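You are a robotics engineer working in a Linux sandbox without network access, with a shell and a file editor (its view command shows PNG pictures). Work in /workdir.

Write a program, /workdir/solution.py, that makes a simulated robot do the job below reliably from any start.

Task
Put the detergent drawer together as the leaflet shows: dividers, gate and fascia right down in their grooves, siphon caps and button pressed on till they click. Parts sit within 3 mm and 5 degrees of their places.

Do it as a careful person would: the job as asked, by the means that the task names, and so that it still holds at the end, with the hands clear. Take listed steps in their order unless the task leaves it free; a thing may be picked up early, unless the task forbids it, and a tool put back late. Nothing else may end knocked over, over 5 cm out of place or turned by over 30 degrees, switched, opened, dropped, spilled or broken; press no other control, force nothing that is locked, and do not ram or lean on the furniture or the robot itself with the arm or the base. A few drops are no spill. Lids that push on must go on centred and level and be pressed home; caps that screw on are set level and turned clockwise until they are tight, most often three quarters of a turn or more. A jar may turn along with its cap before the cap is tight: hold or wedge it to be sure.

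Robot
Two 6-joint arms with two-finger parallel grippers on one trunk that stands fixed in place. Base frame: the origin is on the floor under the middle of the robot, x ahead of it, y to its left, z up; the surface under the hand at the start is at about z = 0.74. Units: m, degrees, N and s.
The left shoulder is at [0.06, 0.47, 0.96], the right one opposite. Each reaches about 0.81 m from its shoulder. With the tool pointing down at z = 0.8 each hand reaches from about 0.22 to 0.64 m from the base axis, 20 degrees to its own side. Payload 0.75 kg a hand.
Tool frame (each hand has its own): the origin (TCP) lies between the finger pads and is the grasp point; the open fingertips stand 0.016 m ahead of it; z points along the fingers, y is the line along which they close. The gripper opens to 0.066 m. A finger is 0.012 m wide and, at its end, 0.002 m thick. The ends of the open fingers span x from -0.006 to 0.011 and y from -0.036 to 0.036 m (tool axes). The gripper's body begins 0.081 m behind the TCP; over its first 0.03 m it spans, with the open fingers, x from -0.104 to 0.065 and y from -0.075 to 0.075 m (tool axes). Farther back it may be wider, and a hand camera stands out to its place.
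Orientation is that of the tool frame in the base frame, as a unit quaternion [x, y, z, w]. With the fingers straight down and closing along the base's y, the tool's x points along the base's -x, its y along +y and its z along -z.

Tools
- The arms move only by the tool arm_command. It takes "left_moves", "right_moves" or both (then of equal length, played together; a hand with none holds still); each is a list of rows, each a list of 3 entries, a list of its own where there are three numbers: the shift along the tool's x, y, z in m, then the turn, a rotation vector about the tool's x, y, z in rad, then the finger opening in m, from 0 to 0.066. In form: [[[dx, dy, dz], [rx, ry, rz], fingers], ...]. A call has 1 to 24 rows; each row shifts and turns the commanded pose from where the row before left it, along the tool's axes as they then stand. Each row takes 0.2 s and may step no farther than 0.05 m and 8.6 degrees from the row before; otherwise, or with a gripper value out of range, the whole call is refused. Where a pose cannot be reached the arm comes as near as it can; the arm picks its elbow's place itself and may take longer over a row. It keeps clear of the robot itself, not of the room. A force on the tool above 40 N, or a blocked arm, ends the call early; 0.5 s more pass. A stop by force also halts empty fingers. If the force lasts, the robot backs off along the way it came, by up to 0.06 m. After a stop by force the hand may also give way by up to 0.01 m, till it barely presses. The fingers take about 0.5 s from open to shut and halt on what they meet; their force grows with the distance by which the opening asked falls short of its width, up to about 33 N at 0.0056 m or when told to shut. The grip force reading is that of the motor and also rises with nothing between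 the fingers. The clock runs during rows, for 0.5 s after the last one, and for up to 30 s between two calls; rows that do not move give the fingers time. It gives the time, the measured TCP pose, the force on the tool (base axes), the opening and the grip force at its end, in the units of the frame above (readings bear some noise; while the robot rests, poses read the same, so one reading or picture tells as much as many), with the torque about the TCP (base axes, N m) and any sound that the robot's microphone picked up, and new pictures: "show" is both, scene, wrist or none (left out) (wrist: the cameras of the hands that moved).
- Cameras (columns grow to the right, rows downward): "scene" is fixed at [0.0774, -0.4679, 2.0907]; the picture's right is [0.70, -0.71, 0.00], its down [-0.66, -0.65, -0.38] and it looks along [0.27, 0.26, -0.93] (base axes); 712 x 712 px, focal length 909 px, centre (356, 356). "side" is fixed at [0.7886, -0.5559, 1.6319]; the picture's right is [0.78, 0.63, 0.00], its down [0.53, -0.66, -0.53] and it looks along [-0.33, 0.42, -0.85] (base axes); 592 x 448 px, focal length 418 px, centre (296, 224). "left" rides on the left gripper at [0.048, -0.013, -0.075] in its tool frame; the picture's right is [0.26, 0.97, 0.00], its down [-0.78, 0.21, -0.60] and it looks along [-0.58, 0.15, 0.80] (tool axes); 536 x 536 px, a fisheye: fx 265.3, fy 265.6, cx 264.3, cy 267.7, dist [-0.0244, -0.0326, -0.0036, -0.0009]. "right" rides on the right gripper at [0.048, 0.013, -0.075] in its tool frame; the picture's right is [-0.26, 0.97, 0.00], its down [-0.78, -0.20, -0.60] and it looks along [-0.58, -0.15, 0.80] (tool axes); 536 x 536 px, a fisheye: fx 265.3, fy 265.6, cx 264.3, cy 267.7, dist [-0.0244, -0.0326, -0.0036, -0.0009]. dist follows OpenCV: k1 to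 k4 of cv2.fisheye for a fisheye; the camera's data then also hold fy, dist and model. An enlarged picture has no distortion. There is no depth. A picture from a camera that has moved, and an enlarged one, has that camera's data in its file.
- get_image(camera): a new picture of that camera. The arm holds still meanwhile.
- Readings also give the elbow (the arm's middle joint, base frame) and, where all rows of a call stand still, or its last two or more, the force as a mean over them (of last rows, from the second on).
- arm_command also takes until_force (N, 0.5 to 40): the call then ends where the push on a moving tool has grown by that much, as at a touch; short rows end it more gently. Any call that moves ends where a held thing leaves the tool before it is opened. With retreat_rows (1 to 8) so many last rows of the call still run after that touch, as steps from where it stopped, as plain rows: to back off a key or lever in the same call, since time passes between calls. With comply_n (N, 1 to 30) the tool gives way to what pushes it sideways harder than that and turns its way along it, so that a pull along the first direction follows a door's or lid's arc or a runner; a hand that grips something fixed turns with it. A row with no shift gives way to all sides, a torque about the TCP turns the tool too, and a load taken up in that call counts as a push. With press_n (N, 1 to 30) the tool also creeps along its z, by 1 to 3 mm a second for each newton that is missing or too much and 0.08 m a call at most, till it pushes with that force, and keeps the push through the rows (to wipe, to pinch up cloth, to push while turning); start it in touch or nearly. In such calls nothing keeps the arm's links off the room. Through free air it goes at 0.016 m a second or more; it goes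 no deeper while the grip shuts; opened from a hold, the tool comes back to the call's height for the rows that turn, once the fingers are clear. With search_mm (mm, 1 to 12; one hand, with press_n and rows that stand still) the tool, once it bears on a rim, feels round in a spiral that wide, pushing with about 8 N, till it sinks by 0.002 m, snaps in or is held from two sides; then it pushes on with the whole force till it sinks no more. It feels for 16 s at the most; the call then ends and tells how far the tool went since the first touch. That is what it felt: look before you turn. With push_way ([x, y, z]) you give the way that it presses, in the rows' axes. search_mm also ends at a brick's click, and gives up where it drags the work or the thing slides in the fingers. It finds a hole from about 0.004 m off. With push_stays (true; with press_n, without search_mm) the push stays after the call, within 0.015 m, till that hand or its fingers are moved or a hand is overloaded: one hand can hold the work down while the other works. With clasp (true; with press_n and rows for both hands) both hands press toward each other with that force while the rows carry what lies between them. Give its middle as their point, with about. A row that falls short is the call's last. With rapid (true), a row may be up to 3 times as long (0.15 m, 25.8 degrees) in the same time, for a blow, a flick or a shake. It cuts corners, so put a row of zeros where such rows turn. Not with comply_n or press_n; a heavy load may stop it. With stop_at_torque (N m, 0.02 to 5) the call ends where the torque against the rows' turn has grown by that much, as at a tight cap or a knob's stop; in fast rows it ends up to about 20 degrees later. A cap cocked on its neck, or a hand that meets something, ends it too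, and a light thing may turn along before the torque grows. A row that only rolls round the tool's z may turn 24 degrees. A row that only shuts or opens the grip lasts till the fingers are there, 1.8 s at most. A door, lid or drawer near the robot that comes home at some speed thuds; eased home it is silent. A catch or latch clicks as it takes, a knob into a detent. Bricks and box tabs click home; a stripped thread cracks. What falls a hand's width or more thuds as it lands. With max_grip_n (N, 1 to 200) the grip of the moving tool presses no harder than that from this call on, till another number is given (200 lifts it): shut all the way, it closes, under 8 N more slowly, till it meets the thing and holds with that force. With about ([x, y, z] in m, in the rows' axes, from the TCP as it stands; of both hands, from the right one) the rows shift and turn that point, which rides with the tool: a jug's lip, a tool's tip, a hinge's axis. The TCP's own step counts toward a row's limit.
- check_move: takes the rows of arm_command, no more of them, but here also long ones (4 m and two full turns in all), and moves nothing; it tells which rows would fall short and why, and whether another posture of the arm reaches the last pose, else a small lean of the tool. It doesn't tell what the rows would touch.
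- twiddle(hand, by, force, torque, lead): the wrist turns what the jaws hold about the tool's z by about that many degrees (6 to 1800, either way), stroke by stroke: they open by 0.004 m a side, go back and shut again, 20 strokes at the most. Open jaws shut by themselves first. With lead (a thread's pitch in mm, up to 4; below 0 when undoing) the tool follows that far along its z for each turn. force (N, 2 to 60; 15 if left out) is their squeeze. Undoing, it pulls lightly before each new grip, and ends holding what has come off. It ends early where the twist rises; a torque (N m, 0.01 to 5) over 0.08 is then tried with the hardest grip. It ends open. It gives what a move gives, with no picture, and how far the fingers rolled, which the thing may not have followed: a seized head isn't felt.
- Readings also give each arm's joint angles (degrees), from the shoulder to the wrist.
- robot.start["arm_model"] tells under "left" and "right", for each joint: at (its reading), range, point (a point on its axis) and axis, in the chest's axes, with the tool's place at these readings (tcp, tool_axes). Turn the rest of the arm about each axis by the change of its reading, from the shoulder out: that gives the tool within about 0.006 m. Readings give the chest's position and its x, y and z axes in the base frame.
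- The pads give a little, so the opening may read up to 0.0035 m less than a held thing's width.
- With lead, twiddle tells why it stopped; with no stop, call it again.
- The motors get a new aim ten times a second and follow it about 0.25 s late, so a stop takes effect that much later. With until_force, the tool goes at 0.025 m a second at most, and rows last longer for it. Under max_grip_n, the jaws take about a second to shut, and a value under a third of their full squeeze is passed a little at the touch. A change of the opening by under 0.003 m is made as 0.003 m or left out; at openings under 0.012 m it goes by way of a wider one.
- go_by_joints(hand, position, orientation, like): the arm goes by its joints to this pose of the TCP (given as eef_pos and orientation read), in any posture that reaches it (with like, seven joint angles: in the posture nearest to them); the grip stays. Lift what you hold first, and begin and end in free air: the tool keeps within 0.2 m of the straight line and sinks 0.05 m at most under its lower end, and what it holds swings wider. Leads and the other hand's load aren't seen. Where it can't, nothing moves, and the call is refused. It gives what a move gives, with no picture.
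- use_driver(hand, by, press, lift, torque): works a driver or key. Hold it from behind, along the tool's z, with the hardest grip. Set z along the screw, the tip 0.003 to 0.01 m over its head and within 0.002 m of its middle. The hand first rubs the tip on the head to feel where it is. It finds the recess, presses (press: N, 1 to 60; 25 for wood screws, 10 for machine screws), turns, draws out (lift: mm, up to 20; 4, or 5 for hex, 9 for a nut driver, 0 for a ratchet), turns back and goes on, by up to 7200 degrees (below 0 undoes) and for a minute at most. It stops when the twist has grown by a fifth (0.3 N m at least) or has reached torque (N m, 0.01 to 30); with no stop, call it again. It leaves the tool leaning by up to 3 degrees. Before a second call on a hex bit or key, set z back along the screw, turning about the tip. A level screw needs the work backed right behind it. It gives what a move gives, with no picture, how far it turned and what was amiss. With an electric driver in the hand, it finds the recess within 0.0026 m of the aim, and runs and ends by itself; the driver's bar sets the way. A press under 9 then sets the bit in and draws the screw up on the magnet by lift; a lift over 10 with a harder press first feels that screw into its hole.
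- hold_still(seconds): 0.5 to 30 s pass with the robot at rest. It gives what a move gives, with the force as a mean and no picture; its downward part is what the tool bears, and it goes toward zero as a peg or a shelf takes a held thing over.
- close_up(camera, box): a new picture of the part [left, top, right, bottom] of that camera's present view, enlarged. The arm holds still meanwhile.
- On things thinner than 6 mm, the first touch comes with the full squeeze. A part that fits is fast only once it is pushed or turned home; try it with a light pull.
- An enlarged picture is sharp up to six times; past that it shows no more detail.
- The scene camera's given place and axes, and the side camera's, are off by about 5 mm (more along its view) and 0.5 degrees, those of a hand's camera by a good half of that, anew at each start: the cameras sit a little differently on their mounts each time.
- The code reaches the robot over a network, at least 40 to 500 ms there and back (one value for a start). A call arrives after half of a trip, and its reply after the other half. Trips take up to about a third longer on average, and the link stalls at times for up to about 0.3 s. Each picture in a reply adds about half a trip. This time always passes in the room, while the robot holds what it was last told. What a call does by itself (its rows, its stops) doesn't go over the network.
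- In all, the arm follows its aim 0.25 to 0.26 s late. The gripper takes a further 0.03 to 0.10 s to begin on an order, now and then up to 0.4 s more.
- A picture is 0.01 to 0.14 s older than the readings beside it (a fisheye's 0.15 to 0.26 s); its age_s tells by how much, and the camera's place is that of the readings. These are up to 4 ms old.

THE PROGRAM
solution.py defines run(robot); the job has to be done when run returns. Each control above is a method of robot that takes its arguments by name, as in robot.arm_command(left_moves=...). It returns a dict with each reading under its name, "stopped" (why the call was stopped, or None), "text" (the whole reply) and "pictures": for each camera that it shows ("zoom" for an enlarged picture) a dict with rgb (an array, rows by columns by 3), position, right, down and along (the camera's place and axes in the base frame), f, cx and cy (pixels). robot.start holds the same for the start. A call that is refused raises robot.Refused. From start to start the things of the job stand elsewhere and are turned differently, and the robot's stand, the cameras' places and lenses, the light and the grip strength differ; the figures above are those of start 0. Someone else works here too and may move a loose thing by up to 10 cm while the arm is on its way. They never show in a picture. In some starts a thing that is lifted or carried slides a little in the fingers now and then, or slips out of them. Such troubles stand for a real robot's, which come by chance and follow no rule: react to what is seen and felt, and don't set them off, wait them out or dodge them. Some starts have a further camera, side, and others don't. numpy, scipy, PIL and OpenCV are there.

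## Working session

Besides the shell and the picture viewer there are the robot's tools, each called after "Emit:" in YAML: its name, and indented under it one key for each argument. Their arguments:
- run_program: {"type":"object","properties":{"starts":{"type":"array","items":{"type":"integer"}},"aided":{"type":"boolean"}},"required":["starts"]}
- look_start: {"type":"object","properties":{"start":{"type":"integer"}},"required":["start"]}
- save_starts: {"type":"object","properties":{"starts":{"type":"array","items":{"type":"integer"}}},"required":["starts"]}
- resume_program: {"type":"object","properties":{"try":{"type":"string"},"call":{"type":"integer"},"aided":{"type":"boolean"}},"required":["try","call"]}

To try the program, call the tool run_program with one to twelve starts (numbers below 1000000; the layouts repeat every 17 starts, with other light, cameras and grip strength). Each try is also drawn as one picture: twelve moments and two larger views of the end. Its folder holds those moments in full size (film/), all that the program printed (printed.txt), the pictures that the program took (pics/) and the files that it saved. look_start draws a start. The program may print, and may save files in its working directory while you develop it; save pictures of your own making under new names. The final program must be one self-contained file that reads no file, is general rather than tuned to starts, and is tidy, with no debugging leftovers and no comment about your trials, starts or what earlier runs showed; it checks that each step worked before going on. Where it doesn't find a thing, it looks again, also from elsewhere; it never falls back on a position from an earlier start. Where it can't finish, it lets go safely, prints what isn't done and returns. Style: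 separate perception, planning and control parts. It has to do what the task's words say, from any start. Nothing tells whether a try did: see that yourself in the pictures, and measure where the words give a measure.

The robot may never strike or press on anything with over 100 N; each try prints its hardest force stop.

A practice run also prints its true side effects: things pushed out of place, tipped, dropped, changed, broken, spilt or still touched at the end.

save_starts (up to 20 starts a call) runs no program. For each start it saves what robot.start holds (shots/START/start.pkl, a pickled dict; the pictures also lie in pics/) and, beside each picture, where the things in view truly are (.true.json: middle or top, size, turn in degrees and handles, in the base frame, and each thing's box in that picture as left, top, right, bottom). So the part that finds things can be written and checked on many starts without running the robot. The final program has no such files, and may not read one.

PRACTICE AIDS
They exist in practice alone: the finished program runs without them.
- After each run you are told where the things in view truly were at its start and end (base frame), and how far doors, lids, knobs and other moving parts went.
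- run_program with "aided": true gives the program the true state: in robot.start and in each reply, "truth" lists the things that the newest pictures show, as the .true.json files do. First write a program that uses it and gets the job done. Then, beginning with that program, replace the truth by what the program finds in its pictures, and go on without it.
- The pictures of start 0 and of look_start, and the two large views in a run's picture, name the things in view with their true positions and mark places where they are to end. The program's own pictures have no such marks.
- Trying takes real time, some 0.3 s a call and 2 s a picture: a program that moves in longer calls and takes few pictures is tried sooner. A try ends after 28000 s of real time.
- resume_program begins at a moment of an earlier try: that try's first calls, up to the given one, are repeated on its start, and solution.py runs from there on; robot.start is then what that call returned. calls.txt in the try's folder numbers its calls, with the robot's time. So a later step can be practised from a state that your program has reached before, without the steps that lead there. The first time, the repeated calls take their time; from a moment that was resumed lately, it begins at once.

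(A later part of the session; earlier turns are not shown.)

```bash
cd /workdir && cat src/70_job.py
```

```text
# ======================================================================================
# Control: the job
# ======================================================================================

CLEARLY_SEEN = 0.28


class Job:
    def __init__(self, robot):
        self.robot, self.world = robot, World(robot)
        self.arms = [Arm(robot, "left"), Arm(robot, "right")]
        self.steps = leaflet_steps()

    # ---- getting about ----

    def go(self, arm, goal):
        """Takes one tool to a pose, with the other one out of the way."""
        for other in self.arms:
            if other is not arm and goal is not arm.rest:
                self.park(other)
        relief = Relief(self.world.obstacles())
        goal = shifted(goal, Z * np.clip(relief.rise(goal[None], arm.opening, 4)[0] + 0.006, 0, 0.1))
        arm.trim = np.zeros(6)
        arm.follow(plan_way(arm, goal, relief))

    def park(self, arm):
        if gap(arm.tool(), arm.rest)[0] > 0.04:
            self.go(arm, arm.rest)

    def find_mount(self, arm):
        views, widths = [], []
        for opening in (0.02, 0.045):
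            arm.grip(opening)
            views.append(arm.camera.view(apply(arm.tool(), box((-0.02, 0.02), (-0.035, 0.035), (0, 0.02))), arm.width))
            widths.append(arm.width)
        arm.camera.find_mount(views, widths)

    def see(self, arm, points, thing, **options):
        """Looks, and makes sure that a thing is there."""
        self.world.look(arm, points, **options)
        if thing.score < CLEARLY_SEEN and "sought" not in options:
            self.world.look(arm, points, sought=thing, **options)
        if thing.score < CLEARLY_SEEN:
            raise Trouble("the %s is not where it was" % thing.name)

    # ---- taking and letting go ----

    def inspect(self, plan):
        """Has a close look at what is to be taken."""
        arm, thing = plan.arm, plan.thing
        arm.grip(WIDEST)
        self.go(arm, shifted(thing.pose() @ plan.grip, 0.07 * Z))
        self.see(arm, cube(apply(thing.pose(), plan.grip[:3, 3]), 0.07), thing, sought=thing, doubted=True)
        if thing.name == "cap" and thing.lies():
            self.see_ends(arm, thing)
        thing.square_up()

    def see_ends(self, arm, cap):
        """Looks at a lying cap from beyond either end till it is clear which one is open."""
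        start, axis = arm.tool(), cap.pose()[:3, 2]
        along = (arm.camera.frame.world()[:3, 3] - cap.middle()) @ axis
        for offset in sorted((0.085, -0.085, 0.12, -0.12), key=lambda offset: abs(offset - along)):
            goal = shifted(start, (offset - along) * axis)
            if not cap.ends_known and reach_quality(arm, goal[None])[0] > -np.inf:
                self.go(arm, goal)
                self.world.look(arm, cube(cap.middle(), 0.06), sought=cap)
        cap.ends_known = True

    def take(self, plan):
        """Shuts the fingers on a thing."""
        arm, thing, world = plan.arm, plan.thing, self.world
        note("take", thing.name, arm.side, round(plan.quality, 2), "lean", lean(thing.pose() @ plan.grip).round(), plan.grip[:3, 3] / MM, plan.width, plan.room)  #DEV

        def grip(height=0.0):
            return shifted(thing.pose() @ plan.grip, height * Z)

        def look(**options):
            before = grip()
            self.see(arm, cube(apply(grip(), FINGERTIP), 0.035), thing, **options)
            if (np.array(gap(before, grip())) > (0.02, 15)).any():
                raise Trouble("the %s has moved" % thing.name)

        if (np.array(gap(arm.tool(), grip(0.07))) > (0.015, 5)).any():
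            self.go(arm, grip(0.07))
        arm.grip(plan.width + plan.room)
        arm.line(grip(0.028))
        look(sought=thing)
        clear = max(thing.corners()[:, 2].max() - apply(grip(), FINGERTIP)[2], 0.004) + 0.004
        arm.aim(grip(min(clear, 0.018)), -Z, FINGERTIP, 0.8)
        look()
        for tries in range(8):
            arm.aim(grip(), -Z, FINGERTIP, 0.6)
            miss = difference(arm.tool() @ pose(FINGERTIP), grip() @ pose(FINGERTIP))[:3]
            if np.abs(miss).max() < (1.1 + tries / 6) * MM:
                break
        arm.grip(0)
        note("gripped", miss / MM, arm.width)  #DEV
        if not arm.has(plan.width):
            arm.grip(plan.width + plan.room)
            raise Trouble("the fingers missed the %s" % thing.name)
        held = inverse(arm.tool()) @ thing.pose()
        held = turned(held, exp_rot(np.cross(held[:3, :3] @ plan.grip[:3, 1], Y)), PADS)
        thing.attach(arm.frame, shifted(held, -Y * apply(held, apply(plan.grip, PADS))[1]))
        thing.held, thing.may_seat, arm.holds, arm.held_width = True, plan.seats, thing, plan.width

    def pick_up(self, plan):
        arm, thing = plan.arm, plan.thing
        self.take(plan)
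        arm.line(shifted(arm.tool(), 0.04 * Z), 0.04)
        self.world.look(arm, cube(thing.middle(), 0.06), thing.corners(), sought=thing)
        if not arm.has(plan.width):
            raise Trouble("the %s slipped from the fingers" % thing.name)

    def let_go(self, arm, parent=None):
        """Opens the fingers and lifts them off; what they held is then fixed to the parent frame."""
        thing = arm.holds
        T = thing.pose() if parent is None else inverse(parent.world()) @ thing.pose()
        thing.attach(parent, T)
        thing.held, arm.holds = False, None
        arm.grip(arm.held_width + ROOM_TO_LEAVE)
        arm.line(shifted(arm.tool(), 0.035 * Z))

    # ---- the three kinds of move ----

    def slide(self, plan):
        """Slides the drawer along the table."""
        arm, drawer = plan.arm, plan.thing
        note("slide to", plan.goal[:2, 3], heading(plan.goal[:3, 0]), len(plan.way))  #DEV
        self.take(plan)
        start = drawer.pose()
        tools = [shifted(T, 0.0015 * Z) @ inverse(drawer.frame.T) for T in [start] + plan.way[1:]]
        arm.follow([arm.calibration.joints_for(between(a, b, share)) for a, b in zip(tools, tools[1:]) for share in (1 / 3, 2 / 3, 1)])
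        self.let_go(arm)
        drawer.frame.T = flat_pose(*drawer.pose()[:2, 3], TABLE, heading(drawer.pose()[:3, 0]))
        arm.grip(WIDEST)
        self.see(arm, drawer.corners(), drawer, sought=drawer)
        note("slid to", drawer.pose()[:2, 3], heading(drawer.pose()[:3, 0]))  #DEV

    def set_down(self, plan):
        """Puts the held part on the table, to take it anew."""
        arm, thing, world = plan.arm, plan.thing, self.world
        note("set down at", plan.goal[:3, 3], plan.goal[2, :3])  #DEV

        def tool(height):
            return shifted(plan.goal, height * Z) @ inverse(thing.frame.T)

        self.go(arm, tool(0.03))
        world.look(arm, cube(thing.middle() - 0.03 * Z, 0.1), thing.corners(), sought=thing)
        arm.aim(tool(0.006), -Z, FINGERTIP, 0.9)
        arm.aim(tool(-0.001), -Z, FINGERTIP, 0.0, back=0.009)
        self.let_go(arm)
        thing.frame.T = come_to_rest(thing.kind, turned(thing.pose(), level(thing.pose()), thing.middle()), world.boards)
        arm.grip(WIDEST)
        self.see(arm, cube(thing.middle(), 0.1), thing, sought=thing, doubted=True)
        thing.square_up()

    def insert(self, step, plan):
        """Starts the held part in its guide, slides it down as far as the fingers have room, and lets go."""
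        arm, thing, drawer = plan.arm, plan.thing, self.world.drawer
        entry = Entry(step, plan, drawer)

        def look(**options):
            self.see(arm, entry.region(), drawer, detail=entry.detail(), **options)
            note("rel", (entry.feet_from(entry.goal) - step.entry * Z).ravel() / MM, round(entry.off_line(), 1))  #DEV
            if not arm.has(arm.held_width):
                raise Trouble("the %s slipped from the fingers" % thing.name)

        self.go(arm, entry.tool_before(0.035))
        checkpoint(self, "hover", plan=plan)  #DEV
        for hedge in (0, 2.5, -2.5, 0, 5, -5):
            look(sought=drawer)
            entry.hedge(hedge)
            self.line_up(arm, entry, look)
            arm.advance(entry.way() * (entry.feet_from(entry.mouth)[0, 2] + step.depth) / -step.way[2])
            look(sought=drawer)
            if -0.001 < entry.depth() < 0.0015:
                arm.advance(-0.003 * Z)
                look()
            if entry.depth() > 0.0015 and entry.in_guide():
                break
            arm.line(shifted(arm.tool(), 0.02 * Z), 0.03)
            arm.line(entry.tool_before(0.035))
        else:
            raise Trouble("the %s does not enter its guide" % step.name)
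        around = Relief(self.world.obstacles())
        rise = max(around.rise(entry.tool_for(entry.goal)[None], plan.width + room, 2)[0] for room in (0, ROOM_TO_LEAVE))
        rise = np.clip(rise, step.rests_at + 0.0005, step.release)
        if step.clicks:
            arm.advance(Z * min(rise + entry.depth() - step.entry, 0))
        else:
            arm.line(entry.tool_for(shifted(entry.goal, rise * Z)), 0.02)
        look(sought=drawer)  #DEV
        note("down", rise, arm.force())  #DEV
        self.let_go(arm, drawer.frame)
        thing.frame.T, thing.seated, step.thing, step.goal = entry.goal, True, thing, entry.goal
        checkpoint(self, "released", plan=plan)  #DEV

    @staticmethod
    def line_up(arm, entry, look):
        """Comes at the guide anew till the part stands just before it, and in line with it."""
        pivot = apply(entry.thing.frame.T, entry.feet.mean(0))
        arm.aim(entry.tool_before(0.009), entry.way(), pivot, 0.9)
        look()
        for tries in range(14):
            arm.aim(entry.tool_before(0.003 / -entry.step.way[2]), entry.way(), pivot, 0.45)
            if entry.off_line() < 1 + tries / 14:
                look()
                if entry.off_line() < 1.15 + tries / 14:
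                    return

    # ---- making sure ----

    def off_seat(self, arm, step):
        """Looks at a part in the drawer; tells how far it is from its seat: sideways and at its highest corner."""
        thing, world = step.thing, self.world
        thing.frame.T = step.goal
        self.see(arm, cube(thing.middle(), 0.06), world.drawer, sought=world.drawer, checked=thing)
        moves = apply(thing.frame.T, thing.kind.corners) - apply(step.goal, thing.kind.corners)
        note("off seat", thing.name, round(thing.score, 2), moves.mean(0) / MM, moves[:, 2].max() / MM)  #DEV
        return norm(moves.mean(0)[:2]), moves[:, 2].max()

    def press(self, step):
        """Pushes a part down onto its seat with the shut fingertips."""
        world, thing = self.world, step.thing

        def top():
            return apply(thing.pose(), thing.kind.top)

        def over(height):
            return shifted(tool, top() + height * Z - apply(tool, FINGERTIP))

        arm, tool = plan_press(self.arms, top(), Relief(world.obstacles()), None if step.clicks else thing.pose()[:3, 1])
        if not arm:
            raise Trouble("the %s is out of reach" % thing.name)
        self.go(arm, over(0.035))
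        arm.grip(0)
        self.off_seat(arm, step)
        arm.aim(over(0.012), -Z, FINGERTIP, 0.8)
        self.see(arm, cube(top(), 0.05), world.drawer)
        for tries in range(6):
            arm.aim(over(0.004), -Z, FINGERTIP, 0.6)
            if norm((apply(arm.tool(), FINGERTIP) - top())[:2]) < (1.3 + tries / 3) * MM:
                break
        arm.sounds = ""
        before = apply(arm.tool(), FINGERTIP)  #DEV
        for force in (9, 16, 23, 30) if step.clicks else (6,):
            arm.press(force, 2)
            note("pressed", force, lean(tool).round(), (apply(arm.tool(), FINGERTIP) - before) / MM, arm.force())  #DEV
            step.clicked |= "snap" in arm.sounds or "click" in arm.sounds
            if step.clicked:
                break
        arm.advance(0.05 * Z, 0.05)
        arm.anchor()
        arm.line(over(0.035))
        return arm

    def secure(self, arm, step):
        """Checks the part that was put in, and presses it home if it needs that."""
        arm = arm or self.press(step)
        for _ in range(3):
            aside, above = self.off_seat(arm, step)
            if step.clicked or not step.clicks and step.thing.score > 0.2 and aside < 0.002 and above < 0.002:
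                step.thing.frame.T, step.done = step.goal, True
                return
            arm = self.press(step)
        raise Trouble("the %s is not right down" % step.name)

    # ---- the whole ----

    def do(self, step):
        world, done = self.world, []
        while len(done) < 8:
            what, plan = plan_next(world, self.arms, self.steps, step, done)
            done.append(what)
            if what == "slide":
                self.inspect(plan)
                self.slide(plan)
                continue
            limit = step.release if what == "seat" else 0.002
            for stage in (self.inspect, self.pick_up) if not plan.arm.holds else ():
                stage(plan)
                goal = world.drawer.pose() @ step.seat if what == "seat" else plan.goal
                others = [body for body in world.obstacles() if body is not plan.thing]
                choices = choices_for([plan.arm], [plan.thing], world.obstacles())
                plan = plan_move(choices, goal, Relief(others), limit, what == "seat")
                if not plan:
                    break
            if plan and what == "set down":
                self.set_down(plan)
            elif plan:
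                self.insert(step, plan)
                self.secure(plan.arm, step)
                checkpoint(self, "done " + step.name)  #DEV
                return
        raise Trouble("the %s does not get to its place" % step.name)

    def prepare(self):
        for arm in self.arms:
            arm.anchor()
            self.find_mount(arm)
            self.park(arm)
        self.world.survey([step.name for step in self.steps])

    def free_hand(self, arm):
        """After a mishap: lifts a hand clear; it keeps a part that it still holds."""
        if not arm.anchored:
            arm.anchor()
        thing = arm.holds
        if thing and (thing.name == "drawer" or not arm.has(arm.held_width)):
            self.let_go(arm)
        if apply(arm.tool(), FINGERTIP)[2] < TABLE + 0.12:
            arm.line(shifted(arm.tool(), 0.06 * Z), 0.04)
        self.park(arm)

    def start_afresh(self):
        for arm in sorted(self.arms, key=lambda arm: -gap(arm.tool(), arm.rest)[0]):
            self.free_hand(arm)
        self.world.survey([step.name for step in self.steps])

    def run(self):
        self.prepare()
        checkpoint(self, "surveyed")  #DEV
        self.carry_on()

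    def carry_on(self):
        troubles, upset = 0, False
        while troubles < 5 and not all(step.done for step in self.steps):
            step = next(step for step in self.steps if not step.done)
            try:
                if upset:
                    self.start_afresh()
                upset = False
                if step.thing:
                    self.secure(None, step)
                else:
                    self.do(step)
            except (Trouble, self.robot.Refused) as trouble:
                note("TROUBLE", trouble)  #DEV
                print(trouble)  #DEV
                checkpoint(self, "trouble")  #DEV
                troubles, upset = troubles + 1, True
        self.start_afresh()
        print("done", [step.done for step in self.steps])
```

```bash
cd /workdir && cat src/00_head.py src/05_dev.py src/10_geometry.py src/20_kinematics.py src/25_shapes.py
```

```text
"""Puts the detergent drawer together as its leaflet shows."""

import itertools

import cv2
import numpy as np
from numpy.linalg import norm
from scipy import ndimage, stats
from scipy.spatial import ConvexHull
from scipy.spatial.transform import Rotation
import pickle as _pickle, time as _time  #DEV
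np.set_printoptions(precision=2, suppress=True, linewidth=200)  #DEV
_dev = dict(n=0, calls=0, f=None, on=False, t=0)  #DEV
def note(*words):  #DEV
    if _dev['on']:  #DEV
        _dev['f'] = _dev['f'] or open('notes.txt', 'w')  #DEV
        print('[%d %ds]' % (_dev['calls'], _dev['t']), *words, file=_dev['f'], flush=True)  #DEV
def show(views, outcome, arm, seen):  #DEV
    if not _dev['on']: return  #DEV
    _dev['n'] += 1  #DEV
    for view, tag in zip(views, ('', 'd', 'e')):  #DEV
        k = 1.5 if view.size[0] < 800 else 1  #DEV
        im = cv2.resize(np.clip(view.rgb[:, :, ::-1], 0, 255).astype(np.uint8), None, fx=k, fy=k, interpolation=cv2.INTER_CUBIC)  #DEV
        for g in outcome.groups:  #DEV
            for p, q in zip(view.project(apply(g.body.frame.world(), g.points)), g.support(1.2 * g.pitch)) if g.view is view else ():  #DEV
                cv2.circle(im, tuple(int(v) for v in ((p + 0.5) * k - 0.5) * 16), 18, (0, 200, 0) if q > 0.4 else (0, 0, 255), -1, cv2.LINE_AA, 4)  #DEV
        cv2.putText(im, '%d c%d' % (_dev['n'], _dev['calls']), (5, 25), 0, 0.9, (255, 0, 255), 2)  #DEV
        cv2.imwrite('look%03d%s.jpg' % (_dev['n'], tag), im)  #DEV
    _pickle.dump(dict(call=_dev['calls'], things=[(t.name, t.pose(), t.held, t.seated) for t in seen], camera=view.frame.world(), tool=arm and arm.tool(), width=arm and arm.width, f=view.f, centre=view.centre), open('look%03d.pkl' % _dev['n'], 'wb'))  #DEV
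    note('look', _dev['n'], arm and difference(arm.frame.expected, arm.frame.T) / MM_DEG, ' '.join('%s:%.2f' % (t.name[:5], t.score) for t in seen if outcome.amount(t) > 8))  #DEV
class Log:  #DEV
    def __init__(s, robot):  #DEV
        s.r = robot; s.start = robot.start; s.Refused = robot.Refused; s.f = open('log.pkl', 'wb'); _dev['on'] = True  #DEV
        s.dump('start', {}, robot.start)  #DEV
    def dump(s, name, kw, r):  #DEV
        d = dict(r); d['pictures'] = {k: {a: b for a, b in v.items() if a != 'rgb'} for k, v in r.get('pictures', {}).items()}  #DEV
        _pickle.dump((name, kw, d, _time.time()), s.f); s.f.flush(); _dev['t'] = r.get('time', _dev['t'])  #DEV
    def __getattr__(s, name):  #DEV
        def f(**kw):  #DEV
            r = getattr(s.r, name)(**kw); _dev['calls'] += 1; s.dump(name, kw, r)  #DEV
            return r  #DEV
        return f  #DEV
def checkpoint(job, label='', **extra):  #DEV
    if not _dev['on']: return  #DEV
    class P(_pickle.Pickler):  #DEV
        def persistent_id(s, o):  #DEV
            if isinstance(o, Log): return ('robot', 0)  #DEV
            if isinstance(o, type) and globals().get(o.__name__) is o and o.__module__ == Log.__module__: return ('class', o.__name__)  #DEV
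            if isinstance(o, Kind): return ('kind', [k for k, v in KINDS.items() if v is o][0])  #DEV
            if isinstance(o, list):  #DEV
                for k, v in KINDS.items():  #DEV
                    if v.solids is o: return ('solids', k)  #DEV
    with open('state%03d.pkl' % _dev['calls'], 'wb') as f: P(f, 2).dump((job, extra, _dev['calls'], _dev['n']))  #DEV
    note('checkpoint', label)  #DEV
def restore(robot, path):  #DEV
    class U(_pickle.Unpickler):  #DEV
        def persistent_load(s, p):  #DEV
            return robot if p[0] == 'robot' else globals()[p[1]] if p[0] == 'class' else KINDS[p[1]] if p[0] == 'kind' else KINDS[p[1]].solids  #DEV
    job, extra, _dev['calls'], _dev['n'] = U(open(path, 'rb')).load()  #DEV
    return job, extra  #DEV
# ======================================================================================
# Geometry
# ======================================================================================

MM = 1e-3
MM_DEG = np.repeat([MM, np.radians(1)], 3)
X, Y, Z = np.eye(3)


def pose(position=(0, 0, 0), rotation=np.eye(3)):
    T = np.eye(4)
    T[:3, :3], T[:3, 3] = rotation, position
    return T


def inverse(T):
    return pose(-T[:3, :3].T @ T[:3, 3], T[:3, :3].T)


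def exp_rot(vector):
    return cv2.Rodrigues(np.asarray(vector, float))[0]


def log_rot(R):
    return Rotation.from_matrix(R).as_rotvec()


def rot(axis, degrees):
    return exp_rot(np.asarray(axis, float) * np.radians(degrees))


def apply(T, points):
    return np.asarray(points, float) @ T[:3, :3].T + T[:3, 3]


def shifted(T, shift):
    return pose(T[:3, 3] + shift, T[:3, :3])


def turned(T, R, about):
    """T turned by R about a point, both given in the frame that T is given in."""
    return pose(about + R @ (T[:3, 3] - about), R @ T[:3, :3])


def nudged(T, step):
    """T moved by a shift and a rotation vector along its own axes."""
    return T @ pose(step[:3], exp_rot(step[3:]))


def difference(A, B):
    """The step that nudges A onto B."""
    D = inverse(A) @ B
    return np.r_[D[:3, 3], log_rot(D[:3, :3])]


def gap(A, B):
    """Distance (m) and angle (degrees) between two poses."""
    step = difference(A, B)
    return norm(step[:3]), np.degrees(norm(step[3:]))


def between(A, B, share):
    return nudged(A, share * difference(A, B))


def unit(v):
    return v / (norm(v, axis=-1, keepdims=True) + 1e-12)


def ramp(value, low, high):
    return np.clip((value - low) / (high - low), 0, 1)


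def wrap(degrees):
    return (degrees + 180.0) % 360.0 - 180.0


def heading(v):
    return np.degrees(np.arctan2(v[1], v[0]))


def flat_pose(x, y, z, yaw):
    return pose((x, y, z), rot(Z, yaw))


class Solid:
    """A convex piece of a shape, given by its corners in millimetres."""

    def __init__(self, corners, tone):
        self.corners = np.asarray(corners, float) * MM
        self.tone = tone
        hull = ConvexHull(self.corners / MM)
        planes, face_of = [], []
        for equation in hull.equations:
            same = [i for i, p in enumerate(planes) if np.abs(p - equation).max() < 1e-5]
            face_of.append(same[0] if same else len(planes))
            if not same:
                planes.append(equation)
        self.normals = np.array(planes)[:, :3]
        self.offsets = -np.array(planes)[:, 3] * MM
        edges = {}
        for a, (simplex, neighbours) in enumerate(zip(hull.simplices, hull.neighbors)):
            for k, b in enumerate(neighbours):
                if face_of[a] < face_of[b]:
                    edges[tuple(sorted(np.delete(simplex, k)))] = (face_of[a], face_of[b])
        self.edges = np.array(list(edges))
        self.edge_faces = np.array(list(edges.values()))
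        self.centre = (self.corners.min(0) + self.corners.max(0)) / 2
        self.radius = norm(self.corners - self.centre, axis=1).max()

    def cast(self, origin, rays):
        """Distance along each ray to this solid (inf for a miss) and the face that is hit."""
        slopes = rays @ self.normals.T
        room = self.offsets - self.normals @ origin
        slopes[np.abs(slopes) < 1e-12] = 1e-12
        t = room / slopes
        entering = np.where(slopes < 0, t, -np.inf)
        face = entering.argmax(1)
        near = entering[np.arange(len(rays)), face]
        far = np.where(slopes > 0, t, np.inf).min(1)
        return np.where((near < far) & (near > 0), near, np.inf), face

    def distance(self, points):
        """A lower bound of the distance from each point, negative inside."""
        return (points @ self.normals.T - self.offsets).max(1)


def box(xs, ys, zs):
    return [(x, y, z) for x in xs for y in ys for z in zs]


def lathe(profile, x=0.0, y=0.0, sides=24):
    """Corners of a body of revolution about z from (radius, z) pairs."""
    angles = np.linspace(0, 2 * np.pi, sides, endpoint=False)
    return [(x + r * np.cos(a), y + r * np.sin(a), z) for r, z in profile for a in angles]
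# ======================================================================================
# The arm's joints
# ======================================================================================

class Kinematics:
    """One arm: turn, shoulder, elbow, forearm roll, wrist and tool roll, in radians."""

    def __init__(self, model, chest):
        points = np.array(model["point"]) + chest
        self.shoulder = points[1]
        upper = points[3] - points[1]
        self.upper, self.fore = norm(upper), norm(points[5] - points[3])
        self.hand = norm(np.array(model["tcp"]) + chest - points[5])
        outward = np.cross(model["axis"][1], Z)
        self.bend = np.arctan2(upper @ outward, upper[2]) - np.radians(model["at"][1])
        self.limits = np.radians(np.delete(model["range"], 2, axis=0))
        sense = np.sign(model["axis"][0][2])
        self.sense = np.array([sense, 1, 1, sense, 1, sense])

    def from_reading(self, angles):
        return np.radians(np.delete(angles, 2)) * self.sense

    def links(self, q):
        """The tool's pose, and a point and the direction of each joint's axis."""
        base = exp_rot(Z * q[0])
        elbow = self.shoulder + self.upper * (base @ exp_rot(Y * (q[1] + self.bend)))[:, 2]
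        forearm = base @ exp_rot(Y * (q[1] + q[2]))
        wrist = elbow + self.fore * forearm[:, 2]
        rolled = forearm @ exp_rot(Z * q[3])
        R = rolled @ exp_rot(Y * q[4]) @ exp_rot(Z * q[5])
        points = np.array([self.shoulder, self.shoulder, elbow, wrist, wrist, wrist])
        axes = np.array([Z, base[:, 1], base[:, 1], forearm[:, 2], rolled[:, 1], R[:, 2]])
        return pose(wrist + self.hand * R[:, 2], R), points, axes

    def forward(self, q):
        return self.links(q)[0]

    def jacobian(self, q):
        """Nudge of the tool for a turn of each joint."""
        T, points, axes = self.links(q)
        return np.c_[np.cross(axes, T[:3, 3] - points) @ T[:3, :3], axes @ T[:3, :3]].T

    def solve(self, T):
        """Joint angles for poses (..., 4, 4); out of reach the arm is stretched toward them."""
        R = T[..., :3, :3]
        wrist = T[..., :3, 3] - self.hand * R[..., 2] - self.shoulder
        turn = np.arctan2(wrist[..., 1], wrist[..., 0])
        reach = np.minimum(norm(wrist, axis=-1), self.upper + self.fore - 0.002)
        slant = np.arctan2(np.hypot(wrist[..., 0], wrist[..., 1]), wrist[..., 2])
        spare = (self.upper ** 2 - self.fore ** 2) / reach
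        upper = slant - np.arccos(np.clip((reach + spare) / (2 * self.upper), -1, 1))
        fore = slant + np.arccos(np.clip((reach - spare) / (2 * self.fore), -1, 1))
        c, s, cf, sf = np.cos(turn), np.sin(turn), np.cos(fore), np.sin(fore)
        forearm = np.stack([np.stack([c * cf, s * cf, -sf], -1), np.stack([-s, c, 0 * c], -1),
                            np.stack([c * sf, s * sf, cf], -1)], -2)
        W = forearm @ R
        return np.stack([turn, upper - self.bend, fore - upper + self.bend,
                         np.arctan2(W[..., 1, 2], W[..., 0, 2]), np.arccos(np.clip(W[..., 2, 2], -1, 1)),
                         np.arctan2(W[..., 2, 1], -W[..., 2, 0])], -1)

    def slack(self, q):
        """Degrees to the nearest joint limit, stretched elbow or straight wrist."""
        room = np.minimum(q - self.limits[:, 0], self.limits[:, 1] - q)
        elbow = (q[..., 2] - self.bend - np.radians(10)) / 2
        wrist = q[..., 4] - np.radians(14)
        return np.degrees(np.minimum(np.minimum(room.min(-1), elbow), wrist))
# ======================================================================================
# The things of the job (millimetres, origin under the middle of each)
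# ======================================================================================

TABLE = 0.74
BOARD = 9 * MM


def solids(tone, *pieces):
    return [Solid(corners, tone) for corners in pieces]


def groove(place, foot, top):
    """Two ribs with a flared mouth; place maps (across, out from the wall, z) to the thing."""
    levels = [(foot, 1.75), (top - 3, 1.75), (top, 3.1)]
    return [[place(side * across, out, z) for z, inner in levels for across in (inner, 4.3) for out in (0, 4)]
            for side in (-1, 1)]


def drawer_shape():
    pieces = [box((-115, 115), (-58, 58), (0, 4))]
    for s in (-1, 1):
        pieces += [box((-115, 115), (55 * s, 58 * s), (4, 48)), box((112 * s, 115 * s), (-55, 55), (4, 48)),
                   box((-115, -112), (58 * s, 63 * s), (0, 44)) + box((-114.2, -112.8), (58 * s, 61 * s), (48,)),
                   box((99 + 4.25 * s, 99 + 8 * s), (-38, -18), (4, 44)),
                   box((94.75, 103.25), (-28 + 6.3 * s, -28 + 10 * s), (4, 44))]
        pieces += groove(lambda across, out, z: (s * (112 - out), across, z), 4, 48)
    for x, s in GROOVES:
        pieces += groove(lambda across, out, z: (x + across, s * (55 - out), z), 4, 48)
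    for x in POSTS:
        pieces += [lathe([(4, 6), (4, 32.8), (2.8, 34)], x, 28), lathe([(7, 4), (7, 6)], x, 28)]
    return solids("white", *pieces)


def long_divider_shape():
    pieces = [box((-111.5, 111.5), (-1.5, 1.5), (0, 44))]
    for x, s in GROOVES:
        pieces += groove(lambda across, out, z: (x + across, s * (1.5 + out), z), 0, 44)
    return solids("white", *pieces)


def fascia_shape():
    """The slab with its finger recess lies at x < 0, the channels for the drawer at x > 0."""
    arc = np.linspace(0, np.pi / 2, 5)

    def rounded(ends, xs):
        return [(x, s * (69 + 6 * np.cos(a)), 35 + t * (29 + 6 * np.sin(a)))
                for x in xs for s in ends for t in (-1, 1) for a in arc]

    front = (-12, -4)
    pieces = [rounded((-1, 1), (-4, 0)), box(front, (-42, 42), (0, 14)), box(front, (-42, 42), (36, 70)),
              box((0, 2.8), (-50, 50), (48, 51))]
    for s in (-1, 1):
        pieces += [rounded((s,), front) + box(front, (42 * s,), (0, 70)),
                   box((0, 7), (63.3 * s, 67 * s), (0, 47)), box((3.5, 7), (58.4 * s, 63.3 * s), (0, 47))]
    return solids("white", *pieces)


def cover_shape():
    skirts = [box((12 * s, 64 * s), (23.5 * t, 25 * t), (0, 6)) for s in (-1, 1) for t in (-1, 1)]
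    return (solids("blue", box((-75, 75), (-29, 29), (6, 8.3)), box((-20, 20), (-2.8, 2.8), (8.3, 21)), *skirts)
            + solids("hole", *(lathe([(12, 8), (12, 8.35)], x) for x in (-55, 55))))


def button_shape():
    head = [(s * (6.1 + r * np.cos(a)), t * (9.1 + r * np.sin(a)), z) for s in (-1, 1) for t in (-1, 1)
            for a in (0, np.pi / 4, np.pi / 2) for r, z in ((0.6, 12), (1.9, 13.3), (1.9, 24.7), (0.6, 26))]
    return solids("orange", head, box((-4, 4), (-6, 6), (2, 12)) + box((-2.8, 2.8), (-4.8, 4.8), (0,)))


def divider_board_shape():
    rails = [box((x + 1.9 * s, x + 7.9 * s), (y - 20, y + 20), (9, 20)) for x, y in RAILS for s in (-1, 1)]
    rails += [box(xs, (-30, 30), (9, 20)) for xs in ((-60, -51), (-82, -73))]
    return solids("wood", box((-110, 110), (-120, 120), (0, 9))) + solids("peg", *rails)


def siphon_board_shape():
    holders = [box((x - 20, x + 20), (85 + 1.9 * s, 85 + 7.9 * s), (9, 20)) for x in (-75, 75) for s in (-1, 1)]
    holders += [lathe([(3.8, 9), (3.8, 19)], x, -70, 12) for x in (-70, 0)] + [box((55, 85), (-85, -55), (9, 22))]
    return solids("wood", box((-125, 125), (-120, 120), (0, 9))) + solids("peg", *holders)


GROOVES = ((-36, 1), (38, 1), (-10, -1))
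POSTS = (1, 75)
RAILS = ((5, 50), (70, 50), (38, -60))


class Kind:
    """A shape, the ways it can rest, and the turns about z that leave it the same."""

    def __init__(self, shape, rests=(), turns=1, stands=True):
        self.solids, self.tone, self.turns = shape, shape[0].tone, turns
        self.corners = np.concatenate([solid.corners for solid in shape])
        self.corners = self.corners[ConvexHull(self.corners).vertices]
        self.centre = (self.corners.min(0) + self.corners.max(0)) / 2
        self.radius = norm(self.corners - self.centre, axis=1).max()
        self.top = self.corners[self.corners[:, 2] > self.corners[:, 2].max() - 1e-4].mean(0)
        mixtures = np.random.default_rng(0).dirichlet(np.full(len(self.corners), 1.5 / len(self.corners)), 500)
        self.skin = np.vstack([self.corners, mixtures @ self.corners])
        self.rests = [np.eye(3)] + [rot(axis, 90) for axis in rests]
        self.steady = self.rests[0 if stands else 1:]
        self.twins = np.array([pose(rotation=rot(Z, 360 * k / turns)) for k in range(turns)])

    def resting(self, R, x, y, floor):
        """The pose, turned by R, with the middle over (x, y) and the lowest corner on the floor."""
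        middle = R @ self.centre
        return pose((x - middle[0], y - middle[1], floor - (self.corners @ R[2]).min()), R)


KINDS = {
    "leaflet": Kind(solids("white", box((-210, 210), (-96, -95), (0,)) + box((-210, 210), (52, 53), (265,)))),
    "drawer": Kind(drawer_shape()),
    "divider board": Kind(divider_board_shape()),
    "siphon board": Kind(siphon_board_shape()),
    "cover": Kind(cover_shape(), (), 2),
    "gate": Kind(solids("blue", box((-26.5, 26.5), (-1.5, 1.5), (0, 40)), box((-11, 11), (-1.5, 1.5), (40, 54))),
                 (X,), 2, stands=False),
    "cap": Kind(solids("green", lathe([(8, 0), (8, 38.5), (6.5, 40)]))
                + solids("hole", lathe([(4.5, -0.05), (4.5, 0.5)])), (Y,), 24),
    "button": Kind(button_shape(), (Y, X), 2, stands=False),
    "fascia": Kind(fascia_shape(), (Y, -Y)),
    "long divider": Kind(long_divider_shape(), (X, -X)),
    "short divider": Kind(solids("grey", box((-26.5, 26.5), (-1.5, 1.5), (0, 44))), (X,), 2, stands=False),
}
FURNITURE = ("drawer", "siphon board", "divider board", "leaflet")


class Step:
    """One step of the leaflet: a part, its seat in the drawer, and its way there (drawer's axes).

    entry is how high over its seat the part meets its guide, release how high it may be let go.
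    A plate has hardly any play along its length, so it comes tilted: its low corner enters with
    room to spare, and a slanting descent takes that corner home before the other one enters.
    """

    def __init__(self, name, seat, yaw, entry, release, depth, clicks=False,
                 low=(0, 0), tilt=0.0, aside=(0, 0), slant=(0, 0), play=(0.7, 0.7)):
        self.name, self.seat, self.clicks = name, flat_pose(*np.array(seat) * MM, yaw), clicks
        self.entry, self.release, self.depth = entry * MM, release * MM, depth * MM
        self.play = np.array(play) * MM
        self.low, self.aside, self.tilt = np.r_[low, 0] * MM, np.r_[aside, 0] * MM, tilt
        self.way = unit(np.r_[slant, -1.0])
        self.rests_at = 0.002 * clicks
        self.thing, self.goal, self.clicked, self.done = None, None, False, False

    def at_mouth(self, goal):
        """The part's pose as its low corner reaches the guide."""
        T = turned(goal, rot(unit(np.cross(Z, self.low)), self.tilt), goal[:3, 3] + self.low)
        return shifted(T, self.aside + self.entry * Z)

    def feet(self, goal):
        """The lower corners that have to enter, in the part's own frame."""
        return np.array([self.low, -self.low]) @ goal[:3, :3]


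def leaflet_steps():
    def across(name, x, side):
        return Step(name, (x, 28.25 * side, 4), 90, entry=44, release=30, depth=7.5,
                    low=(0, -26.5 * side), tilt=5, aside=(0, 2.5 * side), slant=(0, -0.8 * side), play=(0.6, 1.1))

    return [Step("long divider", (0, 0, 4), 0, entry=44, release=30, depth=9.5,
                 low=(111.5, 0), tilt=1.6, aside=(-2.3, 0), slant=(0.65, 0), play=(1.2, 0.75)),
            across("short divider", -36, 1), across("short divider", 38, 1), across("gate", -10, -1),
            Step("cap", (1, 28, 6), 0, entry=28, release=19, depth=6, clicks=True),
            Step("cap", (75, 28, 6), 0, entry=28, release=19, depth=6, clicks=True),
            Step("cover", (38, 28.25, 42), 0, entry=6, release=2, depth=4, low=(60, 0), play=(1.0, 1.1)),
            Step("button", (99, -28, 32), 0, entry=12, release=5, depth=5, clicks=True),
            Step("fascia", (-115.25, 0, 0), 0, entry=48, release=30, depth=10,
                 low=(0, 63), tilt=3, aside=(-0.45, 1.3), slant=(0.2, -0.45), play=(0.35, 0.8))]
```

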